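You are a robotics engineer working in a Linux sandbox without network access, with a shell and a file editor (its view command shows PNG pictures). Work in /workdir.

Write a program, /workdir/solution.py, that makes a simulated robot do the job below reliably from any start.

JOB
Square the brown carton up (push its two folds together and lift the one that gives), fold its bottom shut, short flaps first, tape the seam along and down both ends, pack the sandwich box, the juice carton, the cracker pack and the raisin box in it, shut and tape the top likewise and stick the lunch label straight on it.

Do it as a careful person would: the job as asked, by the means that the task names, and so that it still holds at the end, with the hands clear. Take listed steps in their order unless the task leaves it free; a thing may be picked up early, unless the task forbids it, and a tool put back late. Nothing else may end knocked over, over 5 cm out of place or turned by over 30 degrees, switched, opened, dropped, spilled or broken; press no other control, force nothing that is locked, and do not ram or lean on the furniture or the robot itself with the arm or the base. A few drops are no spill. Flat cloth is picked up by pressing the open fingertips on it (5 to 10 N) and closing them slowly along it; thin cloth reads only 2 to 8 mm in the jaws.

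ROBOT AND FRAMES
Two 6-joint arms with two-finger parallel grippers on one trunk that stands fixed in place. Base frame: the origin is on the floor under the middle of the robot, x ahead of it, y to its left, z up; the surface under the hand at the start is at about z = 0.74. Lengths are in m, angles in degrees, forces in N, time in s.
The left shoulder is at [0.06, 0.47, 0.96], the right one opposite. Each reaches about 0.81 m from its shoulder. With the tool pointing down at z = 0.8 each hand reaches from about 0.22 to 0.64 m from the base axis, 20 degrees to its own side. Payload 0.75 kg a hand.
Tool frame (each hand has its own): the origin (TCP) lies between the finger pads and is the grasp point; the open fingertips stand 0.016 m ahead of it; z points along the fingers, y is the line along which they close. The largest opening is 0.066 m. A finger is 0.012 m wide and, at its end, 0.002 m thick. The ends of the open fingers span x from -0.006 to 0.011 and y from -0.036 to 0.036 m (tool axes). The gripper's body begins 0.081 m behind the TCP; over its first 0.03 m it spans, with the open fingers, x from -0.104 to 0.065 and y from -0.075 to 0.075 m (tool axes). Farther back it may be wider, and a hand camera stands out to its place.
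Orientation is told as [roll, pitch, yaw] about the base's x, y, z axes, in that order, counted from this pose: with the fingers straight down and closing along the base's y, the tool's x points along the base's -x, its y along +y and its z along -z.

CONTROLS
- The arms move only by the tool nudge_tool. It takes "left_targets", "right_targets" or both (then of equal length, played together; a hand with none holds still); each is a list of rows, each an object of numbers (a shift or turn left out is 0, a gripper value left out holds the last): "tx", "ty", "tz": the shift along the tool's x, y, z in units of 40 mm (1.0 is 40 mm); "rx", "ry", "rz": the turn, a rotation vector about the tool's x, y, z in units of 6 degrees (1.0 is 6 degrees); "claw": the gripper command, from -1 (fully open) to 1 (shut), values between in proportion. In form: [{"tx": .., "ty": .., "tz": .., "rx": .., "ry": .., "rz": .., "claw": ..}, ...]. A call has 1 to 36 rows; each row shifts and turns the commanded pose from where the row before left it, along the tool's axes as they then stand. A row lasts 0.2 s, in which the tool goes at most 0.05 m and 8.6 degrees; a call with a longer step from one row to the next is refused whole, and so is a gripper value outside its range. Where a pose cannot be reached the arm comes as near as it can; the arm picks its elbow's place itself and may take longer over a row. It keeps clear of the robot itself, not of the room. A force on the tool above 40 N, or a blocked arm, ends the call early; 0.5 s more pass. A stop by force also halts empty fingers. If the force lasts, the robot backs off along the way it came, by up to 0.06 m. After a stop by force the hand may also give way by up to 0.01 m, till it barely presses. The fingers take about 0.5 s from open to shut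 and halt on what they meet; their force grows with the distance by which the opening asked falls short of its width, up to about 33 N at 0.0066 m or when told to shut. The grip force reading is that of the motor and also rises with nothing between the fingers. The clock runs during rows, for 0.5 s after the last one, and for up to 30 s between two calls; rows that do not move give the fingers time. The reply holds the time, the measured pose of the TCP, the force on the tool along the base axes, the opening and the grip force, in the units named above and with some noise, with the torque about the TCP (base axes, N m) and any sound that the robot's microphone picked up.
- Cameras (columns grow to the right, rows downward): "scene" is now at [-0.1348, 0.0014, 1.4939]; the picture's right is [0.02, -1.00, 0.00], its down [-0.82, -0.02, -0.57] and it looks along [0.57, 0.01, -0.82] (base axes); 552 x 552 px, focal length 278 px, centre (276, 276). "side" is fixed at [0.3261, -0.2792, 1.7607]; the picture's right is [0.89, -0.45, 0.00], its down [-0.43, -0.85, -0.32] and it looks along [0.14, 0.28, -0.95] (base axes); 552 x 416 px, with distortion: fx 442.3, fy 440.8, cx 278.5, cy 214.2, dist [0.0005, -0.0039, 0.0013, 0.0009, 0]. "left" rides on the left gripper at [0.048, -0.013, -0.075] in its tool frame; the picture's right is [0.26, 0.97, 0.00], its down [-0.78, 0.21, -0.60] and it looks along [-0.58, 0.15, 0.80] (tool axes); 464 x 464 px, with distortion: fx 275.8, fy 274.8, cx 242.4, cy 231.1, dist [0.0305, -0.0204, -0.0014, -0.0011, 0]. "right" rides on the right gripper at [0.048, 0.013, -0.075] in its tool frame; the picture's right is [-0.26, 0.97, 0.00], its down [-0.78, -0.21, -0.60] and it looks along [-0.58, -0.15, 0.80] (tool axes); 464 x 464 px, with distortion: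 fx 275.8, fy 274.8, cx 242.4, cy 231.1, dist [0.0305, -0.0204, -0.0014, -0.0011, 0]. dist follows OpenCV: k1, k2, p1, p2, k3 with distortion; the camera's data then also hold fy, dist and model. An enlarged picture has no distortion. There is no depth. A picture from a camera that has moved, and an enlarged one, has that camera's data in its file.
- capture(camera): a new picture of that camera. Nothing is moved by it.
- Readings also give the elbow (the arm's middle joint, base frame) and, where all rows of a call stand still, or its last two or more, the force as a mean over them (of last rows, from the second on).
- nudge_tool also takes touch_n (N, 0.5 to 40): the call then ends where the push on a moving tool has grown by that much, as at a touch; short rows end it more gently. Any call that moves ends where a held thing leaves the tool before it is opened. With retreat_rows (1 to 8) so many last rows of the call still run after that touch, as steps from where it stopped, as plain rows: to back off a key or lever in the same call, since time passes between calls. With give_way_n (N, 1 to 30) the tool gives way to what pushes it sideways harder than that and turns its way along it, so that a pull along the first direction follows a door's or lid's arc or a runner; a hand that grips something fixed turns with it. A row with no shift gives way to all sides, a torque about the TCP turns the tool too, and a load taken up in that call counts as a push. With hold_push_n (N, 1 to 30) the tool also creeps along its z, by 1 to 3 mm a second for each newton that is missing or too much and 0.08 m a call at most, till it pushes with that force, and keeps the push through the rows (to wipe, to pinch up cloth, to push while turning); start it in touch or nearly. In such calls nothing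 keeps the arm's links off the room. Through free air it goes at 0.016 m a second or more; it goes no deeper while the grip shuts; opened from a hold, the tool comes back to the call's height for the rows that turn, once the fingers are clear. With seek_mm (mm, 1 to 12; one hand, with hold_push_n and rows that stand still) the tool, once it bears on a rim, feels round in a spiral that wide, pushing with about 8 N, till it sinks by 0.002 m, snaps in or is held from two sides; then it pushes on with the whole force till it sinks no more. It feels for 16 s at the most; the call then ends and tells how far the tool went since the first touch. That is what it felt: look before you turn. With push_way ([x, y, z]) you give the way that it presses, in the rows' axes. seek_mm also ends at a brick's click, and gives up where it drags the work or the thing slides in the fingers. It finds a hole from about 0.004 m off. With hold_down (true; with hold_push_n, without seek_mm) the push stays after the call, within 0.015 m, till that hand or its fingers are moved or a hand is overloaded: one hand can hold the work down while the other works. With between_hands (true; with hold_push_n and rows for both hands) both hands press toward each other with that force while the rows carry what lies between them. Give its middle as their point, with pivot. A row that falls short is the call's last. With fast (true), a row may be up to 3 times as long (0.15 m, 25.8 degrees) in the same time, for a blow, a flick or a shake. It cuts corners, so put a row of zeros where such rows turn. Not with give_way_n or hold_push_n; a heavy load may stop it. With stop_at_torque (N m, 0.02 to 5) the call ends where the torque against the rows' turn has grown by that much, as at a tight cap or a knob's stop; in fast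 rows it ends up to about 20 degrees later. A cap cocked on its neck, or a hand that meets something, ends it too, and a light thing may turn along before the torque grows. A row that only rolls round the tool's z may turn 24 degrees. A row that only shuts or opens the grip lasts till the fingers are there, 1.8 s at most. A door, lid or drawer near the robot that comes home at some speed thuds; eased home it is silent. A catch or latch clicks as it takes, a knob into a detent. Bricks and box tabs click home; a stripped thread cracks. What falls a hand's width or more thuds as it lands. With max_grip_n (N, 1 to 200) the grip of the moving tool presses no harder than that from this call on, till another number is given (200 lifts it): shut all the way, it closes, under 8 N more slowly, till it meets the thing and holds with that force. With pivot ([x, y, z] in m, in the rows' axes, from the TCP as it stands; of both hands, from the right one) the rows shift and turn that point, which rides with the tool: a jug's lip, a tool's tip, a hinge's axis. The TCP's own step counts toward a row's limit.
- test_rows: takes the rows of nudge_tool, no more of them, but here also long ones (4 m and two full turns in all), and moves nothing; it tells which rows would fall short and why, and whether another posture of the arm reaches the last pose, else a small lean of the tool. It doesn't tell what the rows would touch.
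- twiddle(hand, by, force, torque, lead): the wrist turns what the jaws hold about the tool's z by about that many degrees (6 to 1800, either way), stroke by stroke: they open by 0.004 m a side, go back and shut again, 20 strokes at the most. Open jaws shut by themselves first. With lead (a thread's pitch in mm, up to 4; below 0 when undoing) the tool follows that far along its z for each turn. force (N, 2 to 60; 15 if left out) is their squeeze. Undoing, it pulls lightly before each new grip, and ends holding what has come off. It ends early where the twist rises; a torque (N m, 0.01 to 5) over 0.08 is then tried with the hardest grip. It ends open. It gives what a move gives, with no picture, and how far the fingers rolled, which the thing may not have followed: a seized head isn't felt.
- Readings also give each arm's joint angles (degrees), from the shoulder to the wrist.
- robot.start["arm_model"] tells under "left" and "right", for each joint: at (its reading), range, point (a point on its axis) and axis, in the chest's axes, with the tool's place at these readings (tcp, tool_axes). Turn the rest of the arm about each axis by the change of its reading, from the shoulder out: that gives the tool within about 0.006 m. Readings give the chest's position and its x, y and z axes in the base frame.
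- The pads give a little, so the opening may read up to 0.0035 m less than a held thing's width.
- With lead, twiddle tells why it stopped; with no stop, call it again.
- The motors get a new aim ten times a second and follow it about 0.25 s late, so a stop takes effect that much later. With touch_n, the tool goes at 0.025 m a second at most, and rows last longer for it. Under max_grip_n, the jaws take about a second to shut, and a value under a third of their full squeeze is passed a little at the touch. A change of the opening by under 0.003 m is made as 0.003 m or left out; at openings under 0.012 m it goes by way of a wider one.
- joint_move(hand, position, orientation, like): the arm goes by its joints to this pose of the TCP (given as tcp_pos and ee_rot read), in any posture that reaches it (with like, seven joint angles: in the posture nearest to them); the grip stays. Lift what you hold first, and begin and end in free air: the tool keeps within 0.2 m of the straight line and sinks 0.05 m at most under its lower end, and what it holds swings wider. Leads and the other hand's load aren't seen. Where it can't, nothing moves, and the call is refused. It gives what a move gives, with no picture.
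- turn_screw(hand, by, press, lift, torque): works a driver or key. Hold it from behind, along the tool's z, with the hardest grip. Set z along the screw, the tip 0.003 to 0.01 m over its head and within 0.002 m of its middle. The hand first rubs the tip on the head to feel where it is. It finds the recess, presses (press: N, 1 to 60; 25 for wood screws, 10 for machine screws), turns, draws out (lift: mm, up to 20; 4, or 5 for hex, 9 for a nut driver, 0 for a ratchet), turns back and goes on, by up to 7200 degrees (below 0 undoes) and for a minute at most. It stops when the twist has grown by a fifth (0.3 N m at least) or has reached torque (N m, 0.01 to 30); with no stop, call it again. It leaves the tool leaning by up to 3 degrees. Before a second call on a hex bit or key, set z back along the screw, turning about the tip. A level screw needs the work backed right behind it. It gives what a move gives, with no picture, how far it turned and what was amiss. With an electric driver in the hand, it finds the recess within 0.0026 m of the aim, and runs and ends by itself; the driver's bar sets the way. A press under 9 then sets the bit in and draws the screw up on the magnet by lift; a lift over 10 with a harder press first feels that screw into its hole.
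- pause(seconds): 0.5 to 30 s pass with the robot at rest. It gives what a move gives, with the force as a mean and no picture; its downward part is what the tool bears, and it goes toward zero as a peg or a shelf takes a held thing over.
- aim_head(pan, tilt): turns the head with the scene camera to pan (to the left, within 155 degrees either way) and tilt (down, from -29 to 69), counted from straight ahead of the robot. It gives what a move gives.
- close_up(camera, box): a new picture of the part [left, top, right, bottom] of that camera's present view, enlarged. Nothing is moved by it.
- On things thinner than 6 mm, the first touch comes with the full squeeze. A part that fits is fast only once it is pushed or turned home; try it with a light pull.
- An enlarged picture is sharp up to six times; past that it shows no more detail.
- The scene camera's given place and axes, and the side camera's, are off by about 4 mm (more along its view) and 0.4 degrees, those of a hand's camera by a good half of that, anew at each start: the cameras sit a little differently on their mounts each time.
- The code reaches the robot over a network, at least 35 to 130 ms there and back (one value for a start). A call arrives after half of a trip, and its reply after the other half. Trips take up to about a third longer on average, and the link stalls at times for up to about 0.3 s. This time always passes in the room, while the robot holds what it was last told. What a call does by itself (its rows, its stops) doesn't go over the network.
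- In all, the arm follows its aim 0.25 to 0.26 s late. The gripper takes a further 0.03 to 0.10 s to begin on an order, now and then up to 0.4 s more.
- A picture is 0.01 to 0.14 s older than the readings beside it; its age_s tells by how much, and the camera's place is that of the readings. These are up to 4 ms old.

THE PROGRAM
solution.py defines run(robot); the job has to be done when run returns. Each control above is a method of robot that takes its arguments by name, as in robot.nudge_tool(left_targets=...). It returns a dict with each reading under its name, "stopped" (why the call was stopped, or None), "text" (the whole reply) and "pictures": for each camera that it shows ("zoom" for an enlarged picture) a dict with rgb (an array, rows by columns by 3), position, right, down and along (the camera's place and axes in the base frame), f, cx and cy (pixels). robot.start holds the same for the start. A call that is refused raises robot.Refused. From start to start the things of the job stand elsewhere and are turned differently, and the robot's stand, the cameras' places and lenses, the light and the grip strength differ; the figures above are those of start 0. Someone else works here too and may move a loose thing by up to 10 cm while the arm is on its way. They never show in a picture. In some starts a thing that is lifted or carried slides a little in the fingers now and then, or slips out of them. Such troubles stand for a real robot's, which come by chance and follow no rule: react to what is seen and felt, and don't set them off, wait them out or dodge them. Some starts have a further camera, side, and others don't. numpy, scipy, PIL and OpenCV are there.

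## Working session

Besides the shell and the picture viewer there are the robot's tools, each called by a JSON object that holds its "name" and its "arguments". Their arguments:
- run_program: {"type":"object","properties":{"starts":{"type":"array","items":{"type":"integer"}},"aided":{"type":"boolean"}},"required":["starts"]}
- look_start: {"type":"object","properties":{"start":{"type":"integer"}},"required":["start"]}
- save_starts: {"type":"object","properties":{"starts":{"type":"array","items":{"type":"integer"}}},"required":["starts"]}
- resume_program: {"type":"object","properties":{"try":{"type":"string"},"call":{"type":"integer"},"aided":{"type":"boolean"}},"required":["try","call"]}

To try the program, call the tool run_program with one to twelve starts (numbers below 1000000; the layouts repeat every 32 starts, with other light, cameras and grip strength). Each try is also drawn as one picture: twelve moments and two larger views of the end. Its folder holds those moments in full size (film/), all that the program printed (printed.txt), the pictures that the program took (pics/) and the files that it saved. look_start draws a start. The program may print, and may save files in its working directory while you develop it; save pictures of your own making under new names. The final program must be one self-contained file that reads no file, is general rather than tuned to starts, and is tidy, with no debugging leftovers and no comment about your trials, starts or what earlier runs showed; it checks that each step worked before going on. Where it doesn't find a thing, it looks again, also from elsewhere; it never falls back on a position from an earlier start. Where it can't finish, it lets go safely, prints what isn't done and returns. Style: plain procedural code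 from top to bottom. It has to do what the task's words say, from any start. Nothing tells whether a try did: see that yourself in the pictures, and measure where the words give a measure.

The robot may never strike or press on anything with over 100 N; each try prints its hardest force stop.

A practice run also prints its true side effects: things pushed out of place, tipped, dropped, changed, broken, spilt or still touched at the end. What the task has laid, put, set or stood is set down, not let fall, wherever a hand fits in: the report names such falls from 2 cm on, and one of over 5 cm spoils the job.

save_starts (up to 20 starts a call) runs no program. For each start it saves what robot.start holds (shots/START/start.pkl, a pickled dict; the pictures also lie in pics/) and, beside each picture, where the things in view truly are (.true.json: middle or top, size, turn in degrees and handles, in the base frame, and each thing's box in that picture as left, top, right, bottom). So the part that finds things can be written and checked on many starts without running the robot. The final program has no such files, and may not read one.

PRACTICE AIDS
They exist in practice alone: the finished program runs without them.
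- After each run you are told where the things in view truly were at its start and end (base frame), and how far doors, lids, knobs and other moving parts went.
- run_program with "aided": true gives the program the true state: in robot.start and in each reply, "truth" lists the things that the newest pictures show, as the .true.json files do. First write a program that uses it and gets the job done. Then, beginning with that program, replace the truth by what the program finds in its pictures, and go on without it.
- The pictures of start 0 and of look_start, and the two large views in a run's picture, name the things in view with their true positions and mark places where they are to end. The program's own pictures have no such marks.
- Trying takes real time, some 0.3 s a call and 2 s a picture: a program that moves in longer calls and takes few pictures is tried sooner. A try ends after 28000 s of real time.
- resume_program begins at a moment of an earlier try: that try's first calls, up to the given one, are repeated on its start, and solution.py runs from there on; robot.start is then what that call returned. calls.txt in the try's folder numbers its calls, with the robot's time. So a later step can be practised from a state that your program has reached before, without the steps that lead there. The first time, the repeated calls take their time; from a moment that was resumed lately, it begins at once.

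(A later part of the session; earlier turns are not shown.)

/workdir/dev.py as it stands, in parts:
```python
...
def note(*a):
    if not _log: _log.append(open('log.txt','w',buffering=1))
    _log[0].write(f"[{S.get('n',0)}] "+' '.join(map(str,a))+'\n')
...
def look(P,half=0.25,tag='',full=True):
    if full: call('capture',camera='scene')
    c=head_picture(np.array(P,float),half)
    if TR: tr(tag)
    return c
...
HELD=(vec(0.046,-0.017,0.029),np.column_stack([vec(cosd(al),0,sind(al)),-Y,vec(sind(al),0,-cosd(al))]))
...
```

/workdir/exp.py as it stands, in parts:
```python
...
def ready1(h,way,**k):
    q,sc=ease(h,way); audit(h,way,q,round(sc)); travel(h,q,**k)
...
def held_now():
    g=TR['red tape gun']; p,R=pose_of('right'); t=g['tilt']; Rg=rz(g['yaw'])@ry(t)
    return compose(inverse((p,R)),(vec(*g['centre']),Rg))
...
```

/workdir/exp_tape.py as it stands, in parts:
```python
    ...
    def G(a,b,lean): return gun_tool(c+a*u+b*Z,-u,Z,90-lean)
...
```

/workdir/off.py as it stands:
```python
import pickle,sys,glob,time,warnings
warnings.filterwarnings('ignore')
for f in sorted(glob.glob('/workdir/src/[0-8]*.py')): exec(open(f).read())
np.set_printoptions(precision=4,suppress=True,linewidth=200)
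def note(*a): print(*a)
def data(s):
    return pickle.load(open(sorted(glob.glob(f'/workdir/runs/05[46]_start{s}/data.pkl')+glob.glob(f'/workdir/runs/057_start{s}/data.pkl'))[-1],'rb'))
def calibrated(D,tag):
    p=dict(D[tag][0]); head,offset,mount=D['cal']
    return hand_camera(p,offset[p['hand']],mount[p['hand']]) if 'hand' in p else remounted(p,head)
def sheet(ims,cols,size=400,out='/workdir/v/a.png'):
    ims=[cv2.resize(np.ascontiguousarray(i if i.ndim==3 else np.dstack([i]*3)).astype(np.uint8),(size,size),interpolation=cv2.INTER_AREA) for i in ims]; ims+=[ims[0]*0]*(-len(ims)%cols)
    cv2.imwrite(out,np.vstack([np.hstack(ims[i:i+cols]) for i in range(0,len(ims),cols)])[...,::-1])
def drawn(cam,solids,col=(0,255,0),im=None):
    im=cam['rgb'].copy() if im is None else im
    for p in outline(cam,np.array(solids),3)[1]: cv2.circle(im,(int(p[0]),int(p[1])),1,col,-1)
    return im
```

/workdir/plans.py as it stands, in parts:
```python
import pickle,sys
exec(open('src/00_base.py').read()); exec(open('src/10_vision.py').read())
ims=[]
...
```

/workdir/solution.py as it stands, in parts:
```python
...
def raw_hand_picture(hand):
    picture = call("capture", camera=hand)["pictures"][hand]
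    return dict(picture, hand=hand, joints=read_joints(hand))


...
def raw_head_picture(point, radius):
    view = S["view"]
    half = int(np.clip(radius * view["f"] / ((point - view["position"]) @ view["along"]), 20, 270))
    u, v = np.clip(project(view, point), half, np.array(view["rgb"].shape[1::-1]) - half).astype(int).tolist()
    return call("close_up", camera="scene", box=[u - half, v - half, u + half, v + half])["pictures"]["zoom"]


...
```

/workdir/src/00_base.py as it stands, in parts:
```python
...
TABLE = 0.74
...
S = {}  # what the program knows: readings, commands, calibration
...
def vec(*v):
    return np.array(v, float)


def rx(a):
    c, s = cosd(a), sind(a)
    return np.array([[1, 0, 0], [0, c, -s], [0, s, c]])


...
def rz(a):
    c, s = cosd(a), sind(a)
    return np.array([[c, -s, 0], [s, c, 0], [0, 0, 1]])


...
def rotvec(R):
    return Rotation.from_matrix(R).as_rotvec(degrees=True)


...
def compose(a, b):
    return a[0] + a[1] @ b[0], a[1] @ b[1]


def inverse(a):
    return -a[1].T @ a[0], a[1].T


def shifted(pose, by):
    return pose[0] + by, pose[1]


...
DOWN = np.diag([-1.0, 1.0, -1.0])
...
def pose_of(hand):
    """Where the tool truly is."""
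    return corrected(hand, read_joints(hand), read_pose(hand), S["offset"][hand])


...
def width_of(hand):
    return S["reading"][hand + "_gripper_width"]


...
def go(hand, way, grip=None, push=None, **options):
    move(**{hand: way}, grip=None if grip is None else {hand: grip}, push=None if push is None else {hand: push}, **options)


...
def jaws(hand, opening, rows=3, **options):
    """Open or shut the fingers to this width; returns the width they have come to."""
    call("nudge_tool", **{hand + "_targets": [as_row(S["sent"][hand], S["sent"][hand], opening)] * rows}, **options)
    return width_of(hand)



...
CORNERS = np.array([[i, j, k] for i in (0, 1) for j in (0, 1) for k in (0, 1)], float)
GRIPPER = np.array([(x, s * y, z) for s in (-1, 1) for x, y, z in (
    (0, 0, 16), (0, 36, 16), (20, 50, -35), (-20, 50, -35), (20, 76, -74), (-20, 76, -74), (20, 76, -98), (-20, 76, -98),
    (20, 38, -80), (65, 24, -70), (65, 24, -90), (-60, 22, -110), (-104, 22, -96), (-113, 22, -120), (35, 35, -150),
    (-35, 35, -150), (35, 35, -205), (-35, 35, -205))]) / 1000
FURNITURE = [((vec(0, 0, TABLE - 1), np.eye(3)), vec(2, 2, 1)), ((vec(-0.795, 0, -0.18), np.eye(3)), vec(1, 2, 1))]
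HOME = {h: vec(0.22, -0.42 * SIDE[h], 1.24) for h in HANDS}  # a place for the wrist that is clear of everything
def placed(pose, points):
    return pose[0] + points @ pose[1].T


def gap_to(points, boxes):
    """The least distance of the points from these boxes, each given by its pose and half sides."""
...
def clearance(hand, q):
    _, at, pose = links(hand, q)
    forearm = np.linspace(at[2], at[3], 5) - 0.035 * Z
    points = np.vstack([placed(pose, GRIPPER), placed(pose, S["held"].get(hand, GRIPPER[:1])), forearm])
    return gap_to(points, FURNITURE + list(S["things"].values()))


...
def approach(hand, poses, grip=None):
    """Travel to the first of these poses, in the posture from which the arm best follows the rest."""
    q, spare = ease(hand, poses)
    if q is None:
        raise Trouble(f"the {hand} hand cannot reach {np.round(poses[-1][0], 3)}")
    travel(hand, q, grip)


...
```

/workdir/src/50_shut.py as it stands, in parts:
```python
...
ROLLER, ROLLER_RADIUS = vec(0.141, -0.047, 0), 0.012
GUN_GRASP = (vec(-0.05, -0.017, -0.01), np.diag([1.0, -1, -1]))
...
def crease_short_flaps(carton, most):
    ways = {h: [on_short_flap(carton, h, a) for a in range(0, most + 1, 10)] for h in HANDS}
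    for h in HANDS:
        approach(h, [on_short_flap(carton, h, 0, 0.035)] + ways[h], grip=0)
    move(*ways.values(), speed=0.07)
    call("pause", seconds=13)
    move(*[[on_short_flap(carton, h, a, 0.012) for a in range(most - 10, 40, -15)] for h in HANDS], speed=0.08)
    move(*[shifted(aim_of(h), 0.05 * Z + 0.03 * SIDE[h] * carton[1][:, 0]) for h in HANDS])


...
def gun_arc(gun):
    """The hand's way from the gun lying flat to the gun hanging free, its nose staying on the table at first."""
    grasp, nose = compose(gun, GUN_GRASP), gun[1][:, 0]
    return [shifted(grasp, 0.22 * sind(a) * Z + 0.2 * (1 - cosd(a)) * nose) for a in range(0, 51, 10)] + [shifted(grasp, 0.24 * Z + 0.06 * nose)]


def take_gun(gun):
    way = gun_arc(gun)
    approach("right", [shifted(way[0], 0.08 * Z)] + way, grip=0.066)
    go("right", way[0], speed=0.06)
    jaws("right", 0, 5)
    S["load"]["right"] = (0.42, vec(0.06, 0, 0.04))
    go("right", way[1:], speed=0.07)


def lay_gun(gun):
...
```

View /workdir/v/a.png

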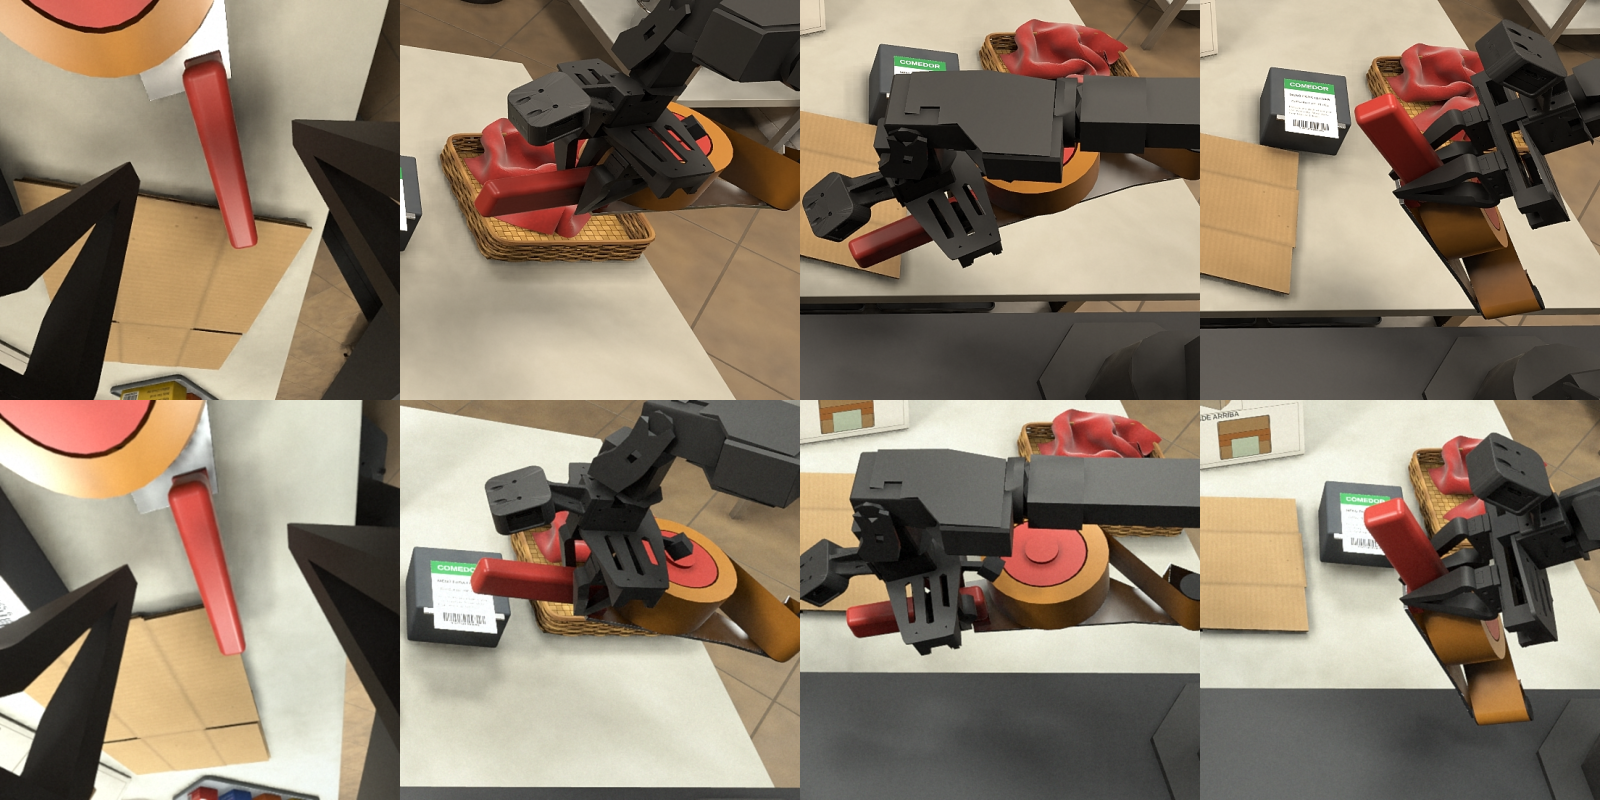

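```bash
cd /workdir
for r in 009 010 011 012 013 014 015 016; do d=$(ls -d runs/${r}_*); if grep -q "save('a')\|save('b')" $d/solution.py; then echo "== $r"; sed -n '/^def main/,$p' $d/solution.py | cut -c1-260 | head -24; head -12 $d/log.txt | cut -c1-200; fi; done 2>/dev/null | head -70
```

```text
== 009
def main(robot):
    load(robot,'cal13'); flat=S['flat']
    M=vec(flat[0],flat[1],TABLE); u=heading(flat[2])
    def poses(M,yaw,z):
        u=heading(yaw); out=[]
        for h,d in (('left',-0.12),('right',0.12)):
            P=M+d*u+z*Z; out.append(tip_at(P,axes(heading(bearing(h,P),12),y=-u)))
        return out
    for h,p in zip(HANDS,poses(M,flat[2],0.1)): swing(h,p,UPRIGHT)
    move(*poses(M,flat[2],0.03))
    move(*poses(M,flat[2],0.008),speed=0.04); st()
    goal=vec(0.40,0.0,TABLE)
    move(*poses(goal,-90,0.008),speed=0.05); st()
    move(*poses(goal,-90,0.1))
    park(*HANDS)
    flat,_=find_flat_carton(); note(flat)
    M=vec(flat[0],flat[1],TABLE); u=heading(flat[2])
    A=M-0.18*u; B=M+0.03*u; F=M+0.18*u
    RL=axes(heading(flat[2],30),x=-u); RR=axes(heading(flat[2]+180,15),x=u)
    swing('left',tip_at(A-0.02*u+0.12*Z,RL)); swing('right',tip_at(F+0.02*u+0.15*Z,RR))
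    move(tip_at(A-0.02*u+0.004*Z,RL),tip_at(F+0.02*u+0.002*Z,RR)); st()
    move(shifted(aim_of('left'),0.02*u),shifted(aim_of('right'),-0.024*u),speed=0.03); st()
    save('b',flat=flat)
    look(M+0.05*Z,0.28)
[50]  l p[0.426 0.129 0.771] d[ 1.2 -0.1  7.5] a0.5 F[-2.   2.1 14.6] w0.066 q[44 38 93 -4 38 54]
[50]  r p[ 0.469 -0.11   0.772] d[2.4 1.9 8.2] a0.8 F[-0.3 -1.  12.3] w0.066 q[42 44 80  2 42 33]
[51]  l p[0.406 0.123 0.771] d[8.7 0.7 7.4] a1.3 F[ 9. -6.  2.] w0.066 q[46 36 97 -5 35 46]
[51]  r p[ 0.406 -0.121  0.774] d[ 8.6  0.9 10.1] a1.5 F[9.6 6.6 2.1] w0.0657 q[46 35 97  1 32 47]
[55] [  0.4078  -0.0001 -89.8326]
[58]  l p[0.406 0.209 0.76 ] d[-0.9  0.7  2. ] a0.3 F[-9.2  5.8 10.4] w0.0653 q[  26   33  113   51   34 -111]
[58]  r p[ 0.408 -0.204  0.76 ] d[-0.1  0.2  2.7] a0.2 F[1.8 0.9 3. ] w0.066 q[ 32  32 106  24  33 -74]
[59]  l p[0.415 0.199 0.76 ] d[ 8.1 11.1  1.9] a1.7 F[-8.1 10.  11. ] w0.0657 q[  27   34  111   51   34 -107]
[59]  r p[ 0.409 -0.182  0.759] d[ 0.7 -2.   1.5] a0.3 F[-7.5 -4.8  3.7] w0.066 q[ 34  34 103  22  34 -70]
[59] CK b
[61]  c[0.408, 0.085, 0.742] y-90.0 t0 bbf=0 btf=0 bw=178 fbf=0 ftf=0 lbf=0 ltf=0 lw=2
[62]  l p[0.415 0.197 0.76 ] d[7.7 8.9 1.7] a1.6 F[-4.8  6.7  8. ] w0.066 q[  27   34  111   50   33 -107]
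== 010
def main(robot):
    load(robot,'b'); flat=S['flat']
    M=vec(flat[0],flat[1],TABLE); u=heading(flat[2])
    step('left',0.003*Z); st('left')
    move(shifted(aim_of('left'),0.008*u),shifted(aim_of('right'),-0.012*u),speed=0.03); st()
    look(M+0.05*Z,0.28)
    p0,RR=aim_of('right')
    def arc(a): return (p0+0.15*((cosd(a)-1)*u+sind(a)*Z),RR)
    for a0,a1 in ((0,10),(10,30),(30,60),(60,85)):
        go('right',[arc(a) for a in np.linspace(a0,a1,6)[1:]],speed=0.05); st()
        look(M+0.05*Z,0.28,a1)
    save('a')
    step('right',0.1*u+0.02*Z,speed=0.05)
    look(M+0.05*Z,0.28,'free')
    call('pause',seconds=5)
    look(M+0.05*Z,0.28,'free')
[60]  l p[0.41  0.193 0.76 ] d[ 3.3  4.6 -0.9] a0.5 F[ 1.   1.7 -6.1] w0.066 q[  28   34  111   50   34 -107]
[61]  l p[0.413 0.191 0.761] d[ 5.3 11.4  0.2] a0.5 F[-10.2  14.   10. ] w0.066 q[  28   34  110   49   34 -106]
[61]  r p[ 0.414 -0.182  0.757] d[  5.4 -14.2  -0.2] a0.9 F[-11.9 -14.6   8. ] w0.066 q[ 34  35 102  22  35 -70]
[63]  c[0.41, 0.084, 0.742] y-89.0 t0 bbf=0 btf=0 bw=178 fbf=0 ftf=0 lbf=0 ltf=0 lw=2 rbf=-0
[64]  l p[0.414 0.191 0.761] d[ 6.5 10.9  0.5] a0.7 F[-7.5 12.   9.9] w0.066 q[  28   34  110   49   34 -106]
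[64]  r p[ 0.416 -0.182  0.778] d[  7.5 -16.3  -5.3] a0.9 F[ 0.  -7.  -7.6] w0.066 q[ 34  32 101  20  38 -68]
[66] 10 c[0.412, 0.083, 0.748] y-89.0 t3 bbf=0 btf=0 bw=178 fbf=0 ftf=0 lbf=0 ltf=0 lw=2 rbf=-0
[67]  l p[0.416 0.192 0.761] d[ 8.3 12.3  0.3] a1.1 F[-7.9 12.6  9.1] w0.066 q[  28   34  110   49   33 -106]
[67]  r p[ 0.422 -0.175  0.827] d[ 14.1 -27.   -5.4] a1.7 F[ -0.7 -13.3  -5.1] w0.066 q[ 35  28  97  16  46 -62]
[69] 30 c[0.415, 0.086, 0.762] y-88.0 t11 bbf=0 btf=0 bw=178 fbf=0 ftf=0 lbf=0 ltf=0 lw=2 rbf=-0
[70]  l p[0.426 0.206 0.761] d[18.8 25.6 -0. ] a3.3 F[-6.  18.4  9.4] w0.066 q[  26   34  110   49   33 -105]
[70]  r p[ 0.446 -0.145  0.886] d[ 38.4 -52.2  -0.9] a3.0 F[ -8.9 -29.5   7.2] w0.066 q[ 37  28  84  12  57 -55]
== 012
def main(robot):
    load(robot,'b')
    move(shifted(aim_of('left'),0.1*Z),shifted(aim_of('right'),0.1*Z))
```

```bash
cd /workdir && python3 - <<'E'
p='src/00_base.py'; s=open(p).read()
s=s.replace("FURNITURE = [((vec(0, 0, TABLE - 1), np.eye(3)), vec(2, 2, 1)), ((vec(-0.795, 0, -0.18), np.eye(3)), vec(1, 2, 1))]",
"""FURNITURE = [((vec(0, 0, TABLE - 1), np.eye(3)), vec(2, 2, 1))]
BODY = [((vec(-0.81, 0, -0.165), np.eye(3)), vec(1, 2, 1))] + [((vec(0.06, y, 0.83), np.eye(3)), vec(0.11, 0.09, 0.085)) for y in (-0.47, 0.47)]""")
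s=s.replace("FURNITURE + list(","FURNITURE + BODY + list(")
open(p,'w').write(s)
p='src/50_shut.py'; s=open(p).read()
s=s.replace('''    grasp, nose = compose(gun, GUN_GRASP), gun[1][:, 0]
''','''    grasps = [compose(gun, (GUN_GRASP[0], rx(-lean) @ GUN_GRASP[1])) for lean in (0, 4, 8, 12, 16)]
    grasp, nose = max(grasps, key=lambda pose: min(0.008, gap_to(placed(pose, GRIPPER), BODY))), gun[1][:, 0]
''').replace('''    jaws("right", 0, 5)
''','''    jaws("right", 0, 5, max_grip_n=15)
''').replace('''    go("right", way[1:], speed=0.07)
''','''    go("right", way[1:], speed=0.07)
    jaws("right", 0, max_grip_n=200)
''')
open(p,'w').write(s)
p='exp.py'; s=open('runs/054_start0/solution.py').read(); s=s[s.rindex('def main'):]
a=s.index("        def show(tag)"); b=s.index("        lay_gun(G)")
s=s[:a]+'''        S['held']['right']=placed(HELD,(CORNERS-0.5)*(0.307,0.125,0.058))
        for tag,c,az in (('held a',vec(0.19,-0.22,0.92),-25),('held b',vec(0.3,-0.17,0.95),-28)):
            R=rz(az)@np.column_stack([-Z,X,-Y]); ready1('right',[compose((c-R@ROLLER,R),inverse(HELD))])
            p=raw_head_picture(c+0.08*Z,0.15); keep(tag,dict(p,tool=pose_of('right'))); note(tag,{k:TR['red tape gun'][k] for k in('centre','yaw','tilt')},compose(inverse(pose_of('right')),(vec(*TR['red tape gun']['centre']),DOWN))[0],width_of('right'))
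'''+s[b:]
s=s.replace("ready1('left',[shifted(g,0.09*Z),g],grip=0.066); keep(name+' 9',raw_hand_picture('left'))","approach('left',[shifted(g,0.07*Z),g],grip=0.066)").replace("note(name,TR[name]['centre'],t['centre']);","").replace("note(sorted(k for k in TR if 'flap' not in k and 'wall' not in k))","").replace("ready1(","approach(").replace("take_gun(G); note('width',width_of('right'))","take_gun(G); look(G[0]+0.2*Z,0.25,full=False); note('alpha',rotvec(HELD[1].T@held_now()[1]).round(),held_now()[0])")
open(p,'w').write(open('exp_head.py').read()+s)
E
cat src/[0-8]*.py dev.py exp.py > solution.py; python3 -c "import ast;ast.parse(open('solution.py').read())"
```

```text
(no output)
```

{"name": "run_program", "arguments": {"starts": [1,34,3,4,5,6,7,8,9,10,11,14], "aided": true}}

```text
start 1: the program ran to its end; ended at 175 s after 95 calls; force stops 0; side effects: none; picture: runs/056_start1/film.png
truly, at the start (base frame, m): brown carton middle [0.397, 0.088, 0.742], turned -73.0 degrees; sandwich box middle [0.479, 0.525, 0.764], turned -38.0 degrees; brown carton inside top [0.354, 0.075, 0.818], turned -73.0 degrees; juice carton middle [0.431, 0.463, 0.763], turned -38.0 degrees; cracker pack middle [0.385, 0.406, 0.758], turned -38.0 degrees; raisin box middle [0.342, 0.351, 0.755], turned -38.0 degrees; lunch label middle [0.447, -0.247, 0.815], turned -95.0 degrees; brown carton front bottom flap middle [0.312, 0.061, 0.742], turned to 0.0 degrees (shut 90.0, open 0.0); brown carton left bottom flap middle [0.307, 0.091, 0.748], turned to 0.0 degrees (shut 90.0, open 0.0); brown carton back bottom flap middle [0.357, -0.082, 0.751], turned to 0.0 degrees (shut 90.0, open 0.0); lunch tray middle [0.412, 0.44, 0.745], turned -38.0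 degrees; brown carton left wall middle [0.388, 0.117, 0.748], turned to 2.0 degrees (shut 90.0, open 0.0); brown carton back wall middle [0.442, -0.055, 0.751], turned to 178.0 degrees (shut 90.0, open 0.0); brown carton left top flap middle [0.469, 0.142, 0.748], turned to 0.0 degrees (shut 90.0, open 0.0); brown carton front top flap middle [0.481, 0.115, 0.742], turned to 0.0 degrees (shut 90.0, open 0.0); brown carton back top flap middle [0.526, -0.028, 0.751], turned to 0.0 degrees (shut 90.0, open 0.0)
truly, at the end (base frame, m): brown carton middle [0.397, 0.088, 0.742], turned -73.0 degrees; sandwich box middle [0.479, 0.525, 0.764], turned -38.0 degrees; brown carton inside top [0.354, 0.075, 0.818], turned -73.0 degrees; juice carton middle [0.431, 0.463, 0.763], turned -38.0 degrees; cracker pack middle [0.385, 0.406, 0.758], turned -38.0 degrees; raisin box middle [0.342, 0.351, 0.755], turned -38.0 degrees; lunch label middle [0.447, -0.247, 0.815], turned -95.0 degrees; red tape gun middle [0.3, -0.329, 0.769], turned -92.0 degrees; lunch tray middle [0.412, 0.44, 0.745], turned -38.0 degrees; label feeder middle [0.473, -0.249, 0.777], turned -95.0 degrees
truly, parts that move: brown carton front bottom flap turns from 90 (shut) to 0 (open) degrees: 0 at the start, 0 to 0 on the way, 0 at the end; brown carton left bottom flap turns from 90 (shut) to 0 (open) degrees: 0 at the start, 0 to 0 on the way, 0 at the end; brown carton back bottom flap turns from 90 (shut) to 0 (open) degrees: 0 at the start, 0 to 0 on the way, 0 at the end; brown carton left wall turns from 90 (shut) to 0 (open) degrees: 2 at the start, 2 to 2 on the way, 2 at the end; brown carton back wall turns from 90 (shut) to 0 (open) degrees: 178 at the start, 178 to 178 on the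 way, 178 at the end; brown carton left top flap turns from 90 (shut) to 0 (open) degrees: 0 at the start, 0 to 0 on the way, 0 at the end; brown carton front top flap turns from 90 (shut) to 0 (open) degrees: 0 at the start, 0 to 0 on the way, 0 at the end; brown carton back top flap turns from 90 (shut) to 0 (open) degrees: 0 at the start, 0 to 0 on the way, 0 at the end

start 34: the program ran to its end; ended at 178 s after 95 calls; force stops 0; side effects: none; picture: runs/056_start34/film.png
truly, at the start (base frame, m): sandwich box middle [0.466, 0.275, 0.764], turned -91.0 degrees; brown carton inside top [0.271, 0.024, 0.818], turned -100.0 degrees; juice carton middle [0.388, 0.276, 0.763], turned -91.0 degrees; cracker pack middle [0.315, 0.277, 0.758], turned -91.0 degrees; raisin box middle [0.245, 0.278, 0.755], turned -91.0 degrees; lunch label middle [0.412, -0.322, 0.815], turned -87.0 degrees; lunch tray middle [0.358, 0.277, 0.745], turned -91.0 degrees; brown carton back wall middle [0.288, -0.132, 0.751], turned to 178.0 degrees (shut 90.0, open 0.0); brown carton back bottom flap middle [0.2, -0.116, 0.751], turned to 0.0 degrees (shut 90.0, open 0.0); brown carton left wall middle [0.32, 0.046, 0.748], turned to 2.0 degrees (shut 90.0, open 0.0); teal t-shirt middle [0.658, 0.409, 0.788], its own corners (two of the hem, then the upper outer ends) [[0.666, 0.315, 0.748], [0.639, 0.419, 0.746], [0.787, 0.328, 0.756], [0.598, 0.34, 0.745]], the middle of its top edge [0.69, 0.519, 0.749], 12% lying open; brown carton front bottom flap middle [0.227, 0.032, 0.742], turned to 0.0 degrees (shut 90.0, open 0.0); brown carton left bottom flap middle [0.236, 0.061, 0.748], turned to 0.0 degrees (shut 90.0, open 0.0); brown carton back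 top flap middle [0.375, -0.147, 0.751], turned to 0.0 degrees (shut 90.0, open 0.0); brown carton front top flap middle [0.402, 0.0, 0.742], turned to 0.0 degrees (shut 90.0, open 0.0); brown carton left top flap middle [0.403, 0.031, 0.748], turned to 0.0 degrees (shut 90.0, open 0.0)
truly, at the end (base frame, m): sandwich box middle [0.466, 0.275, 0.764], turned -91.0 degrees; brown carton inside top [0.271, 0.024, 0.818], turned -100.0 degrees; juice carton middle [0.388, 0.276, 0.763], turned -91.0 degrees; cracker pack middle [0.315, 0.277, 0.758], turned -91.0 degrees; raisin box middle [0.245, 0.278, 0.755], turned -91.0 degrees; lunch label middle [0.412, -0.322, 0.815], turned -87.0 degrees; red tape gun middle [0.26, -0.423, 0.769], turned -79.0 degrees; lunch tray middle [0.358, 0.277, 0.745], turned -91.0 degrees; label feeder middle [0.438, -0.321, 0.777], turned -87.0 degrees; brown carton right bottom flap middle [0.199, -0.146, 0.744], turned to -0.0 degrees (shut 90.0, open 0.0); brown carton back bottom flap middle [0.2, -0.116, 0.751], turned to 0.0 degrees (shut 90.0, open 0.0); brown carton back wall middle [0.288, -0.132, 0.751], turned to 178.0 degrees (shut 90.0, open 0.0); brown carton back top flap middle [0.375, -0.147, 0.751], turned to 0.0 degrees (shut 90.0, open 0.0)
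truly, parts that move: brown carton back wall turns from 90 (shut) to 0 (open) degrees: 178 at the start, 178 to 178 on the way, 178 at the end; brown carton back bottom flap turns from 90 (shut) to 0 (open) degrees: 0 at the start, 0 to 0 on the way, 0 at the end; brown carton left wall turns from 90 (shut) to 0 (open) degrees: 2 at the start, 2 to 2 on the way, 2 at the end; brown carton front bottom flap turns from 90 (shut) to 0 (open) degrees: 0 at the start, 0 to 0 on the way, 0 at the end; brown carton left bottom flap turns from 90 (shut) to 0 (open) degrees: 0 at the start, 0 to 0 on the way, 0 at the end; brown carton back top flap turns from 90 (shut) to 0 (open) degrees: 0 at the start, 0 to 0 on the way, 0 at the end; brown carton front top flap turns from 90 (shut) to 0 (open) degrees: 0 at the start, 0 to 0 on the way, 0 at the end; brown carton left top flap turns from 90 (shut) to 0 (open) degrees: 0 at the start, 0 to 0 on the way, 0 at the end

start 3: the program ran to its end; ended at 177 s after 95 calls; force stops 0; side effects: none; picture: runs/056_start3/film.png
truly, at the start (base frame, m): brown carton middle [0.389, 0.138, 0.742], turned -83.0 degrees; sandwich box middle [0.406, 0.537, 0.764], turned -27.0 degrees; brown carton inside top [0.345, 0.132, 0.818], turned -83.0 degrees; juice carton middle [0.371, 0.467, 0.763], turned -27.0 degrees; cracker pack middle [0.338, 0.402, 0.758], turned -27.0 degrees; raisin box middle [0.307, 0.339, 0.755], turned -27.0 degrees; lunch label middle [0.444, -0.21, 0.815], turned -109.0 degrees; brown carton back bottom flap middle [0.319, -0.022, 0.751], turned to 0.0 degrees (shut 90.0, open 0.0); brown carton front bottom flap middle [0.301, 0.127, 0.742], turned to 0.0 degrees (shut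 90.0, open 0.0); brown carton left bottom flap middle [0.301, 0.158, 0.748], turned to 0.0 degrees (shut 90.0, open 0.0); brown carton back wall middle [0.407, -0.011, 0.751], turned to 178.0 degrees (shut 90.0, open 0.0); brown carton left wall middle [0.386, 0.168, 0.748], turned to 2.0 degrees (shut 90.0, open 0.0); lunch tray middle [0.357, 0.44, 0.745], turned -27.0 degrees; brown carton back top flap middle [0.495, -0.001, 0.751], turned to 0.0 degrees (shut 90.0, open 0.0); brown carton front top flap middle [0.477, 0.148, 0.742], turned to 0.0 degrees (shut 90.0, open 0.0); brown carton left top flap middle [0.47, 0.178, 0.748], turned to 0.0 degrees (shut 90.0, open 0.0)
truly, at the end (base frame, m): brown carton middle [0.389, 0.138, 0.742], turned -83.0 degrees; sandwich box middle [0.406, 0.537, 0.764], turned -27.0 degrees; brown carton inside top [0.345, 0.132, 0.818], turned -83.0 degrees; juice carton middle [0.371, 0.467, 0.763], turned -27.0 degrees; cracker pack middle [0.338, 0.402, 0.758], turned -27.0 degrees; raisin box middle [0.307, 0.339, 0.755], turned -27.0 degrees; lunch label middle [0.444, -0.21, 0.815], turned -109.0 degrees; red tape gun middle [0.278, -0.305, 0.769], turned -94.0 degrees; lunch tray middle [0.357, 0.44, 0.745], turned -27.0 degrees; brown carton left bottom flap middle [0.301, 0.158, 0.748], turned to 0.0 degrees (shut 90.0, open 0.0); cane basket middle [0.495, -0.478, 0.76], turned -90.0 degrees; red napkin middle [0.523, -0.495, 0.765], its own corners [[0.47, -0.403, 0.746], [0.47, -0.548, 0.747], [0.55, -0.587, 0.789], [0.584, -0.407, 0.746]], 35% lying open; label feeder middle [0.469, -0.218, 0.777], turned -109.0 degrees; brown carton left wall middle [0.386, 0.168, 0.748], turned to 2.0 degrees (shut 90.0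, open 0.0); brown carton front bottom flap middle [0.301, 0.127, 0.742], turned to 0.0 degrees (shut 90.0, open 0.0)
truly, parts that move: brown carton back bottom flap turns from 90 (shut) to 0 (open) degrees: 0 at the start, 0 to 0 on the way, 0 at the end; brown carton front bottom flap turns from 90 (shut) to 0 (open) degrees: 0 at the start, 0 to 0 on the way, 0 at the end; brown carton left bottom flap turns from 90 (shut) to 0 (open) degrees: 0 at the start, 0 to 0 on the way, 0 at the end; brown carton back wall turns from 90 (shut) to 0 (open) degrees: 178 at the start, 178 to 178 on the way, 178 at the end; brown carton left wall turns from 90 (shut) to 0 (open) degrees: 2 at the start, 2 to 2 on the way, 2 at the end; brown carton back top flap turns from 90 (shut) to 0 (open) degrees: 0 at the start, 0 to 0 on the way, 0 at the end; brown carton front top flap turns from 90 (shut) to 0 (open) degrees: 0 at the start, 0 to 0 on the way, 0 at the end; brown carton left top flap turns from 90 (shut) to 0 (open) degrees: 0 at the start, 0 to 0 on the way, 0 at the end

start 4: the program ran to its end; ended at 167 s after 95 calls; force stops 0; side effects: none; picture: runs/056_start4/film.png
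truly, at the start (base frame, m): brown carton middle [0.454, 0.088, 0.742], turned -88.0 degrees; sandwich box middle [0.513, 0.387, 0.764], turned -86.0 degrees; brown carton inside top [0.409, 0.086, 0.819], turned -88.0 degrees; juice carton middle [0.435, 0.382, 0.763], turned -86.0 degrees; cracker pack middle [0.362, 0.378, 0.758], turned -86.0 degrees; raisin box middle [0.292, 0.373, 0.755], turned -86.0 degrees; lunch label middle [0.497, -0.257, 0.815], turned -59.0 degrees; lunch tray middle [0.405, 0.38, 0.745], turned -86.0 degrees; brown carton back bottom flap middle [0.37, -0.065, 0.751], turned to 0.4 degrees (shut 90.0, open 0.0); brown carton front bottom flap middle [0.365, 0.085, 0.742], turned to 0.0 degrees (shut 90.0, open 0.0); brown carton left bottom flap middle [0.368, 0.115, 0.748], turned to 0.0 degrees (shut 90.0, open 0.0); brown carton back wall middle [0.459, -0.062, 0.751], turned to 178.0 degrees (shut 90.0, open 0.0); brown carton left wall middle [0.453, 0.118, 0.748], turned to 2.0 degrees (shut 90.0, open 0.0); brown carton left top flap middle [0.538, 0.121, 0.748], turned to 0.0 degrees (shut 90.0, open 0.0); teal t-shirt middle [0.708, 0.509, 0.788], its own corners (two of the hem, then the upper outer ends) [[0.716, 0.415, 0.748], [0.689, 0.519, 0.746], [0.837, 0.428, 0.756], [0.648, 0.44, 0.745]], the middle of its top edge [0.74, 0.619, 0.749], 12% lying open; brown carton front top flap middle [0.543, 0.091, 0.742], turned to 0.0 degrees (shut 90.0, open 0.0)
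truly, at the end (base frame, m): sandwich box middle [0.513, 0.387, 0.764], turned -86.0 degrees; brown carton inside top [0.409, 0.086, 0.819], turned -88.0 degrees; juice carton middle [0.435, 0.382, 0.763], turned -86.0 degrees; cracker pack middle [0.362, 0.378, 0.758], turned -86.0 degrees; raisin box middle [0.292, 0.373, 0.755], turned -86.0 degrees; lunch label middle [0.497, -0.257, 0.815], turned -59.0 degrees; red tape gun middle [0.308, -0.313, 0.769], turned -104.0 degrees; lunch tray middle [0.405, 0.38, 0.745], turned -86.0 degrees
truly, parts that move: brown carton back bottom flap turns from 90 (shut) to 0 (open) degrees: 0.4 at the start, 0.4 to 0.6 on the way, 0.6 at the end; brown carton front bottom flap turns from 90 (shut) to 0 (open) degrees: 0 at the start, 0 to 0 on the way, 0 at the end; brown carton left bottom flap turns from 90 (shut) to 0 (open) degrees: 0 at the start, 0 to 0 on the way, 0 at the end; brown carton back wall turns from 90 (shut) to 0 (open) degrees: 178 at the start, 178 to 178 on the way, 178 at the end; brown carton left wall turns from 90 (shut) to 0 (open) degrees: 2 at the start, 2 to 2 on the way, 2 at the end; brown carton left top flap turns from 90 (shut) to 0 (open) degrees: 0 at the start, 0 to 0 on the way, 0 at the end; brown carton front top flap turns from 90 (shut) to 0 (open) degrees: 0 at the start, 0 to 0 on the way, 0 at the end; brown carton back top flap turns from 90 (shut) to 0 (open) degrees: 0 at the start, 0 to 0 on the way, 0 at the end

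start 5: the program ran to its end; ended at 190 s after 93 calls; force stops 1, the hardest at 67 N; side effects: none; picture: runs/056_start5/film.png
truly, at the start (base frame, m): brown carton middle [0.331, -0.054, 0.742], turned -115.0 degrees; sandwich box middle [0.475, 0.236, 0.764], turned -90.0 degrees; brown carton inside top [0.291, -0.035, 0.819], turned -115.0 degrees; juice carton middle [0.397, 0.237, 0.763], turned -90.0 degrees; cracker pack middle [0.324, 0.237, 0.758], turned -90.0 degrees; raisin box middle [0.254, 0.238, 0.755], turned -90.0 degrees; lunch label middle [0.438, -0.364, 0.815], turned -97.0 degrees; brown carton front top flap middle [0.411, -0.092, 0.742], turned to 0.0 degrees (shut 90.0, open 0.0); brown carton back top flap middle [0.347, -0.228, 0.751], turned to 0.0 degrees (shut 90.0, open 0.0); brown carton left top flap middle [0.421, -0.063, 0.749], turned to 0.0 degrees (shut 90.0, open 0.0); brown carton back wall middle [0.267, -0.19, 0.751], turned to 178.0 degrees (shut 90.0, open 0.0); brown carton left wall middle [0.344, -0.027, 0.749], turned to 2.0 degrees (shut 90.0, open 0.0); lunch tray middle [0.367, 0.237, 0.745], turned -90.0 degrees; brown carton front bottom flap middle [0.251, -0.016, 0.742], turned to 0.0 degrees (shut 90.0, open 0.0); brown carton back bottom flap middle [0.187, -0.152, 0.751], turned to 0.0 degrees (shut 90.0, open 0.0); label feeder middle [0.463, -0.367, 0.777], turned -97.0 degrees
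truly, at the end (base frame, m): sandwich box middle [0.475, 0.236, 0.764], turned -90.0 degrees; brown carton inside top [0.291, -0.035, 0.819], turned -115.0 degrees; juice carton middle [0.397, 0.237, 0.763], turned -90.0 degrees; cracker pack middle [0.324, 0.237, 0.758], turned -90.0 degrees; raisin box middle [0.254, 0.238, 0.755], turned -90.0 degrees; lunch label middle [0.438, -0.364, 0.815], turned -97.0 degrees; red tape gun middle [0.261, -0.455, 0.769], turned -91.0 degrees; brown carton right wall middle [0.254, -0.217, 0.744], turned to 2.0 degrees (shut 90.0, open 0.0); label feeder middle [0.463, -0.367, 0.777], turned -97.0 degrees; brown carton back wall middle [0.267, -0.19, 0.751], turned to 178.0 degrees (shut 90.0, open 0.0); brown carton back top flap middle [0.347, -0.228, 0.751], turned to 0.0 degrees (shut 90.0, open 0.0); lunch tray middle [0.367, 0.237, 0.745], turned -90.0 degrees; brown carton back bottom flap middle [0.187, -0.152, 0.751], turned to 0.0 degrees (shut 90.0, open 0.0)
truly, parts that move: brown carton front top flap turns from 90 (shut) to 0 (open) degrees: 0 at the start, 0 to 0 on the way, 0 at the end; brown carton back top flap turns from 90 (shut) to 0 (open) degrees: 0 at the start, 0 to 0 on the way, 0 at the end; brown carton left top flap turns from 90 (shut) to 0 (open) degrees: 0 at the start, 0 to 0 on the way, 0 at the end; brown carton back wall turns from 90 (shut) to 0 (open) degrees: 178 at the start, 178 to 178 on the way, 178 at the end; brown carton left wall turns from 90 (shut) to 0 (open) degrees: 2 at the start, 2 to 2 on the way, 2 at the end; brown carton front bottom flap turns from 90 (shut) to 0 (open) degrees: 0 at the start, 0 to 0 on the way, -0 at the end; brown carton back bottom flap turns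 from 90 (shut) to 0 (open) degrees: 0 at the start, 0 to 0 on the way, 0 at the end; brown carton left bottom flap turns from 90 (shut) to 0 (open) degrees: 0 at the start, 0 to 0 on the way, 0 at the end

start 6: the program ran to its end; ended at 171 s after 95 calls; force stops 0; side effects: none; picture: runs/056_start6/film.png
truly, at the start (base frame, m): brown carton middle [0.469, -0.058, 0.742], turned -111.0 degrees; sandwich box middle [0.574, 0.123, 0.764], turned -175.0 degrees; brown carton inside top [0.428, -0.042, 0.818], turned -111.0 degrees; juice carton middle [0.568, 0.201, 0.763], turned -175.0 degrees; cracker pack middle [0.561, 0.274, 0.758], turned -175.0 degrees; raisin box middle [0.556, 0.343, 0.755], turned -175.0 degrees; lunch label middle [0.558, -0.363, 0.815], turned -98.0 degrees; brown carton back bottom flap middle [0.333, -0.166, 0.751], turned to 0.0 degrees (shut 90.0, open 0.0); brown carton left bottom flap middle [0.4, 0.001, 0.748], turned to 0.0 degrees (shut 90.0, open 0.0); brown carton front bottom flap middle [0.386, -0.026, 0.742], turned to 0.0 degrees (shut 90.0, open 0.0); brown carton back wall middle [0.416, -0.198, 0.751], turned to 178.0 degrees (shut 90.0, open 0.0); brown carton left wall middle [0.48, -0.029, 0.748], turned to 2.0 degrees (shut 90.0, open 0.0); lunch tray middle [0.565, 0.231, 0.745], turned -175.0 degrees; brown carton back top flap middle [0.499, -0.229, 0.751], turned to 0.0 degrees (shut 90.0, open 0.0); brown carton front top flap middle [0.552, -0.089, 0.742], turned to 0.0 degrees (shut 90.0, open 0.0); brown carton left top flap middle [0.559, -0.059, 0.748], turned to 0.0 degrees (shut 90.0, open 0.0)
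truly, at the end (base frame, m): sandwich box middle [0.574, 0.123, 0.764], turned -175.0 degrees; brown carton inside top [0.428, -0.042, 0.818], turned -111.0 degrees; juice carton middle [0.568, 0.201, 0.763], turned -175.0 degrees; cracker pack middle [0.561, 0.274, 0.758], turned -175.0 degrees; raisin box middle [0.556, 0.343, 0.755], turned -175.0 degrees; lunch label middle [0.558, -0.363, 0.815], turned -98.0 degrees; red tape gun middle [0.402, -0.474, 0.769], turned -81.0 degrees; brown carton back bottom flap middle [0.333, -0.166, 0.751], turned to 0.0 degrees (shut 90.0, open 0.0); brown carton right wall middle [0.406, -0.226, 0.744], turned to 2.0 degrees (shut 90.0, open 0.0); brown carton back wall middle [0.416, -0.198, 0.751], turned to 178.0 degrees (shut 90.0, open 0.0)
truly, parts that move: brown carton back bottom flap turns from 90 (shut) to 0 (open) degrees: 0 at the start, 0 to 0 on the way, 0 at the end; brown carton left bottom flap turns from 90 (shut) to 0 (open) degrees: 0 at the start, 0 to 0 on the way, 0 at the end; brown carton front bottom flap turns from 90 (shut) to 0 (open) degrees: 0 at the start, 0 to 0 on the way, 0 at the end; brown carton back wall turns from 90 (shut) to 0 (open) degrees: 178 at the start, 178 to 178 on the way, 178 at the end; brown carton left wall turns from 90 (shut) to 0 (open) degrees: 2 at the start, 2 to 2 on the way, 2 at the end; brown carton back top flap turns from 90 (shut) to 0 (open) degrees: 0 at the start, 0 to 0 on the way, 0 at the end; brown carton front top flap turns from 90 (shut) to 0 (open) degrees: 0 at the start, 0 to 0 on the way, 0 at the end; brown carton left top flap turns from 90 (shut) to 0 (open) degrees: 0 at the start, 0 to 0 on the way, 0 at the end

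start 7: the program ran to its end; ended at 168 s after 95 calls; force stops 0; side effects: none; picture: runs/056_start7/film.png
truly, at the start (base frame, m): brown carton middle [0.394, -0.022, 0.742], turned -67.0 degrees; sandwich box middle [0.474, 0.171, 0.764], turned -177.0 degrees; brown carton inside top [0.353, -0.039, 0.818], turned -67.0 degrees; juice carton middle [0.47, 0.248, 0.763], turned -177.0 degrees; cracker pack middle [0.466, 0.321, 0.758], turned -177.0 degrees; raisin box middle [0.463, 0.391, 0.755], turned -177.0 degrees; lunch label middle [0.47, -0.383, 0.815], turned -74.0 degrees; lunch tray middle [0.469, 0.278, 0.745], turned -177.0 degrees; brown carton left bottom flap middle [0.304, -0.027, 0.748], turned to 0.0 degrees (shut 90.0, open 0.0); brown carton front bottom flap middle [0.312, -0.057, 0.742], turned to 0.0 degrees (shut 90.0, open 0.0); brown carton left top flap middle [0.461, 0.039, 0.748], turned to 0.0 degrees (shut 90.0, open 0.0); brown carton left wall middle [0.382, 0.006, 0.748], turned to 2.0 degrees (shut 90.0, open 0.0); brown carton back bottom flap middle [0.371, -0.195, 0.751], turned to 0.0 degrees (shut 90.0, open 0.0); brown carton front top flap middle [0.476, 0.013, 0.742], turned to 0.0 degrees (shut 90.0, open 0.0); brown carton back wall middle [0.453, -0.16, 0.751], turned to 178.0 degrees (shut 90.0, open 0.0); brown carton back top flap middle [0.534, -0.125, 0.751], turned to 0.0 degrees (shut 90.0, open 0.0)
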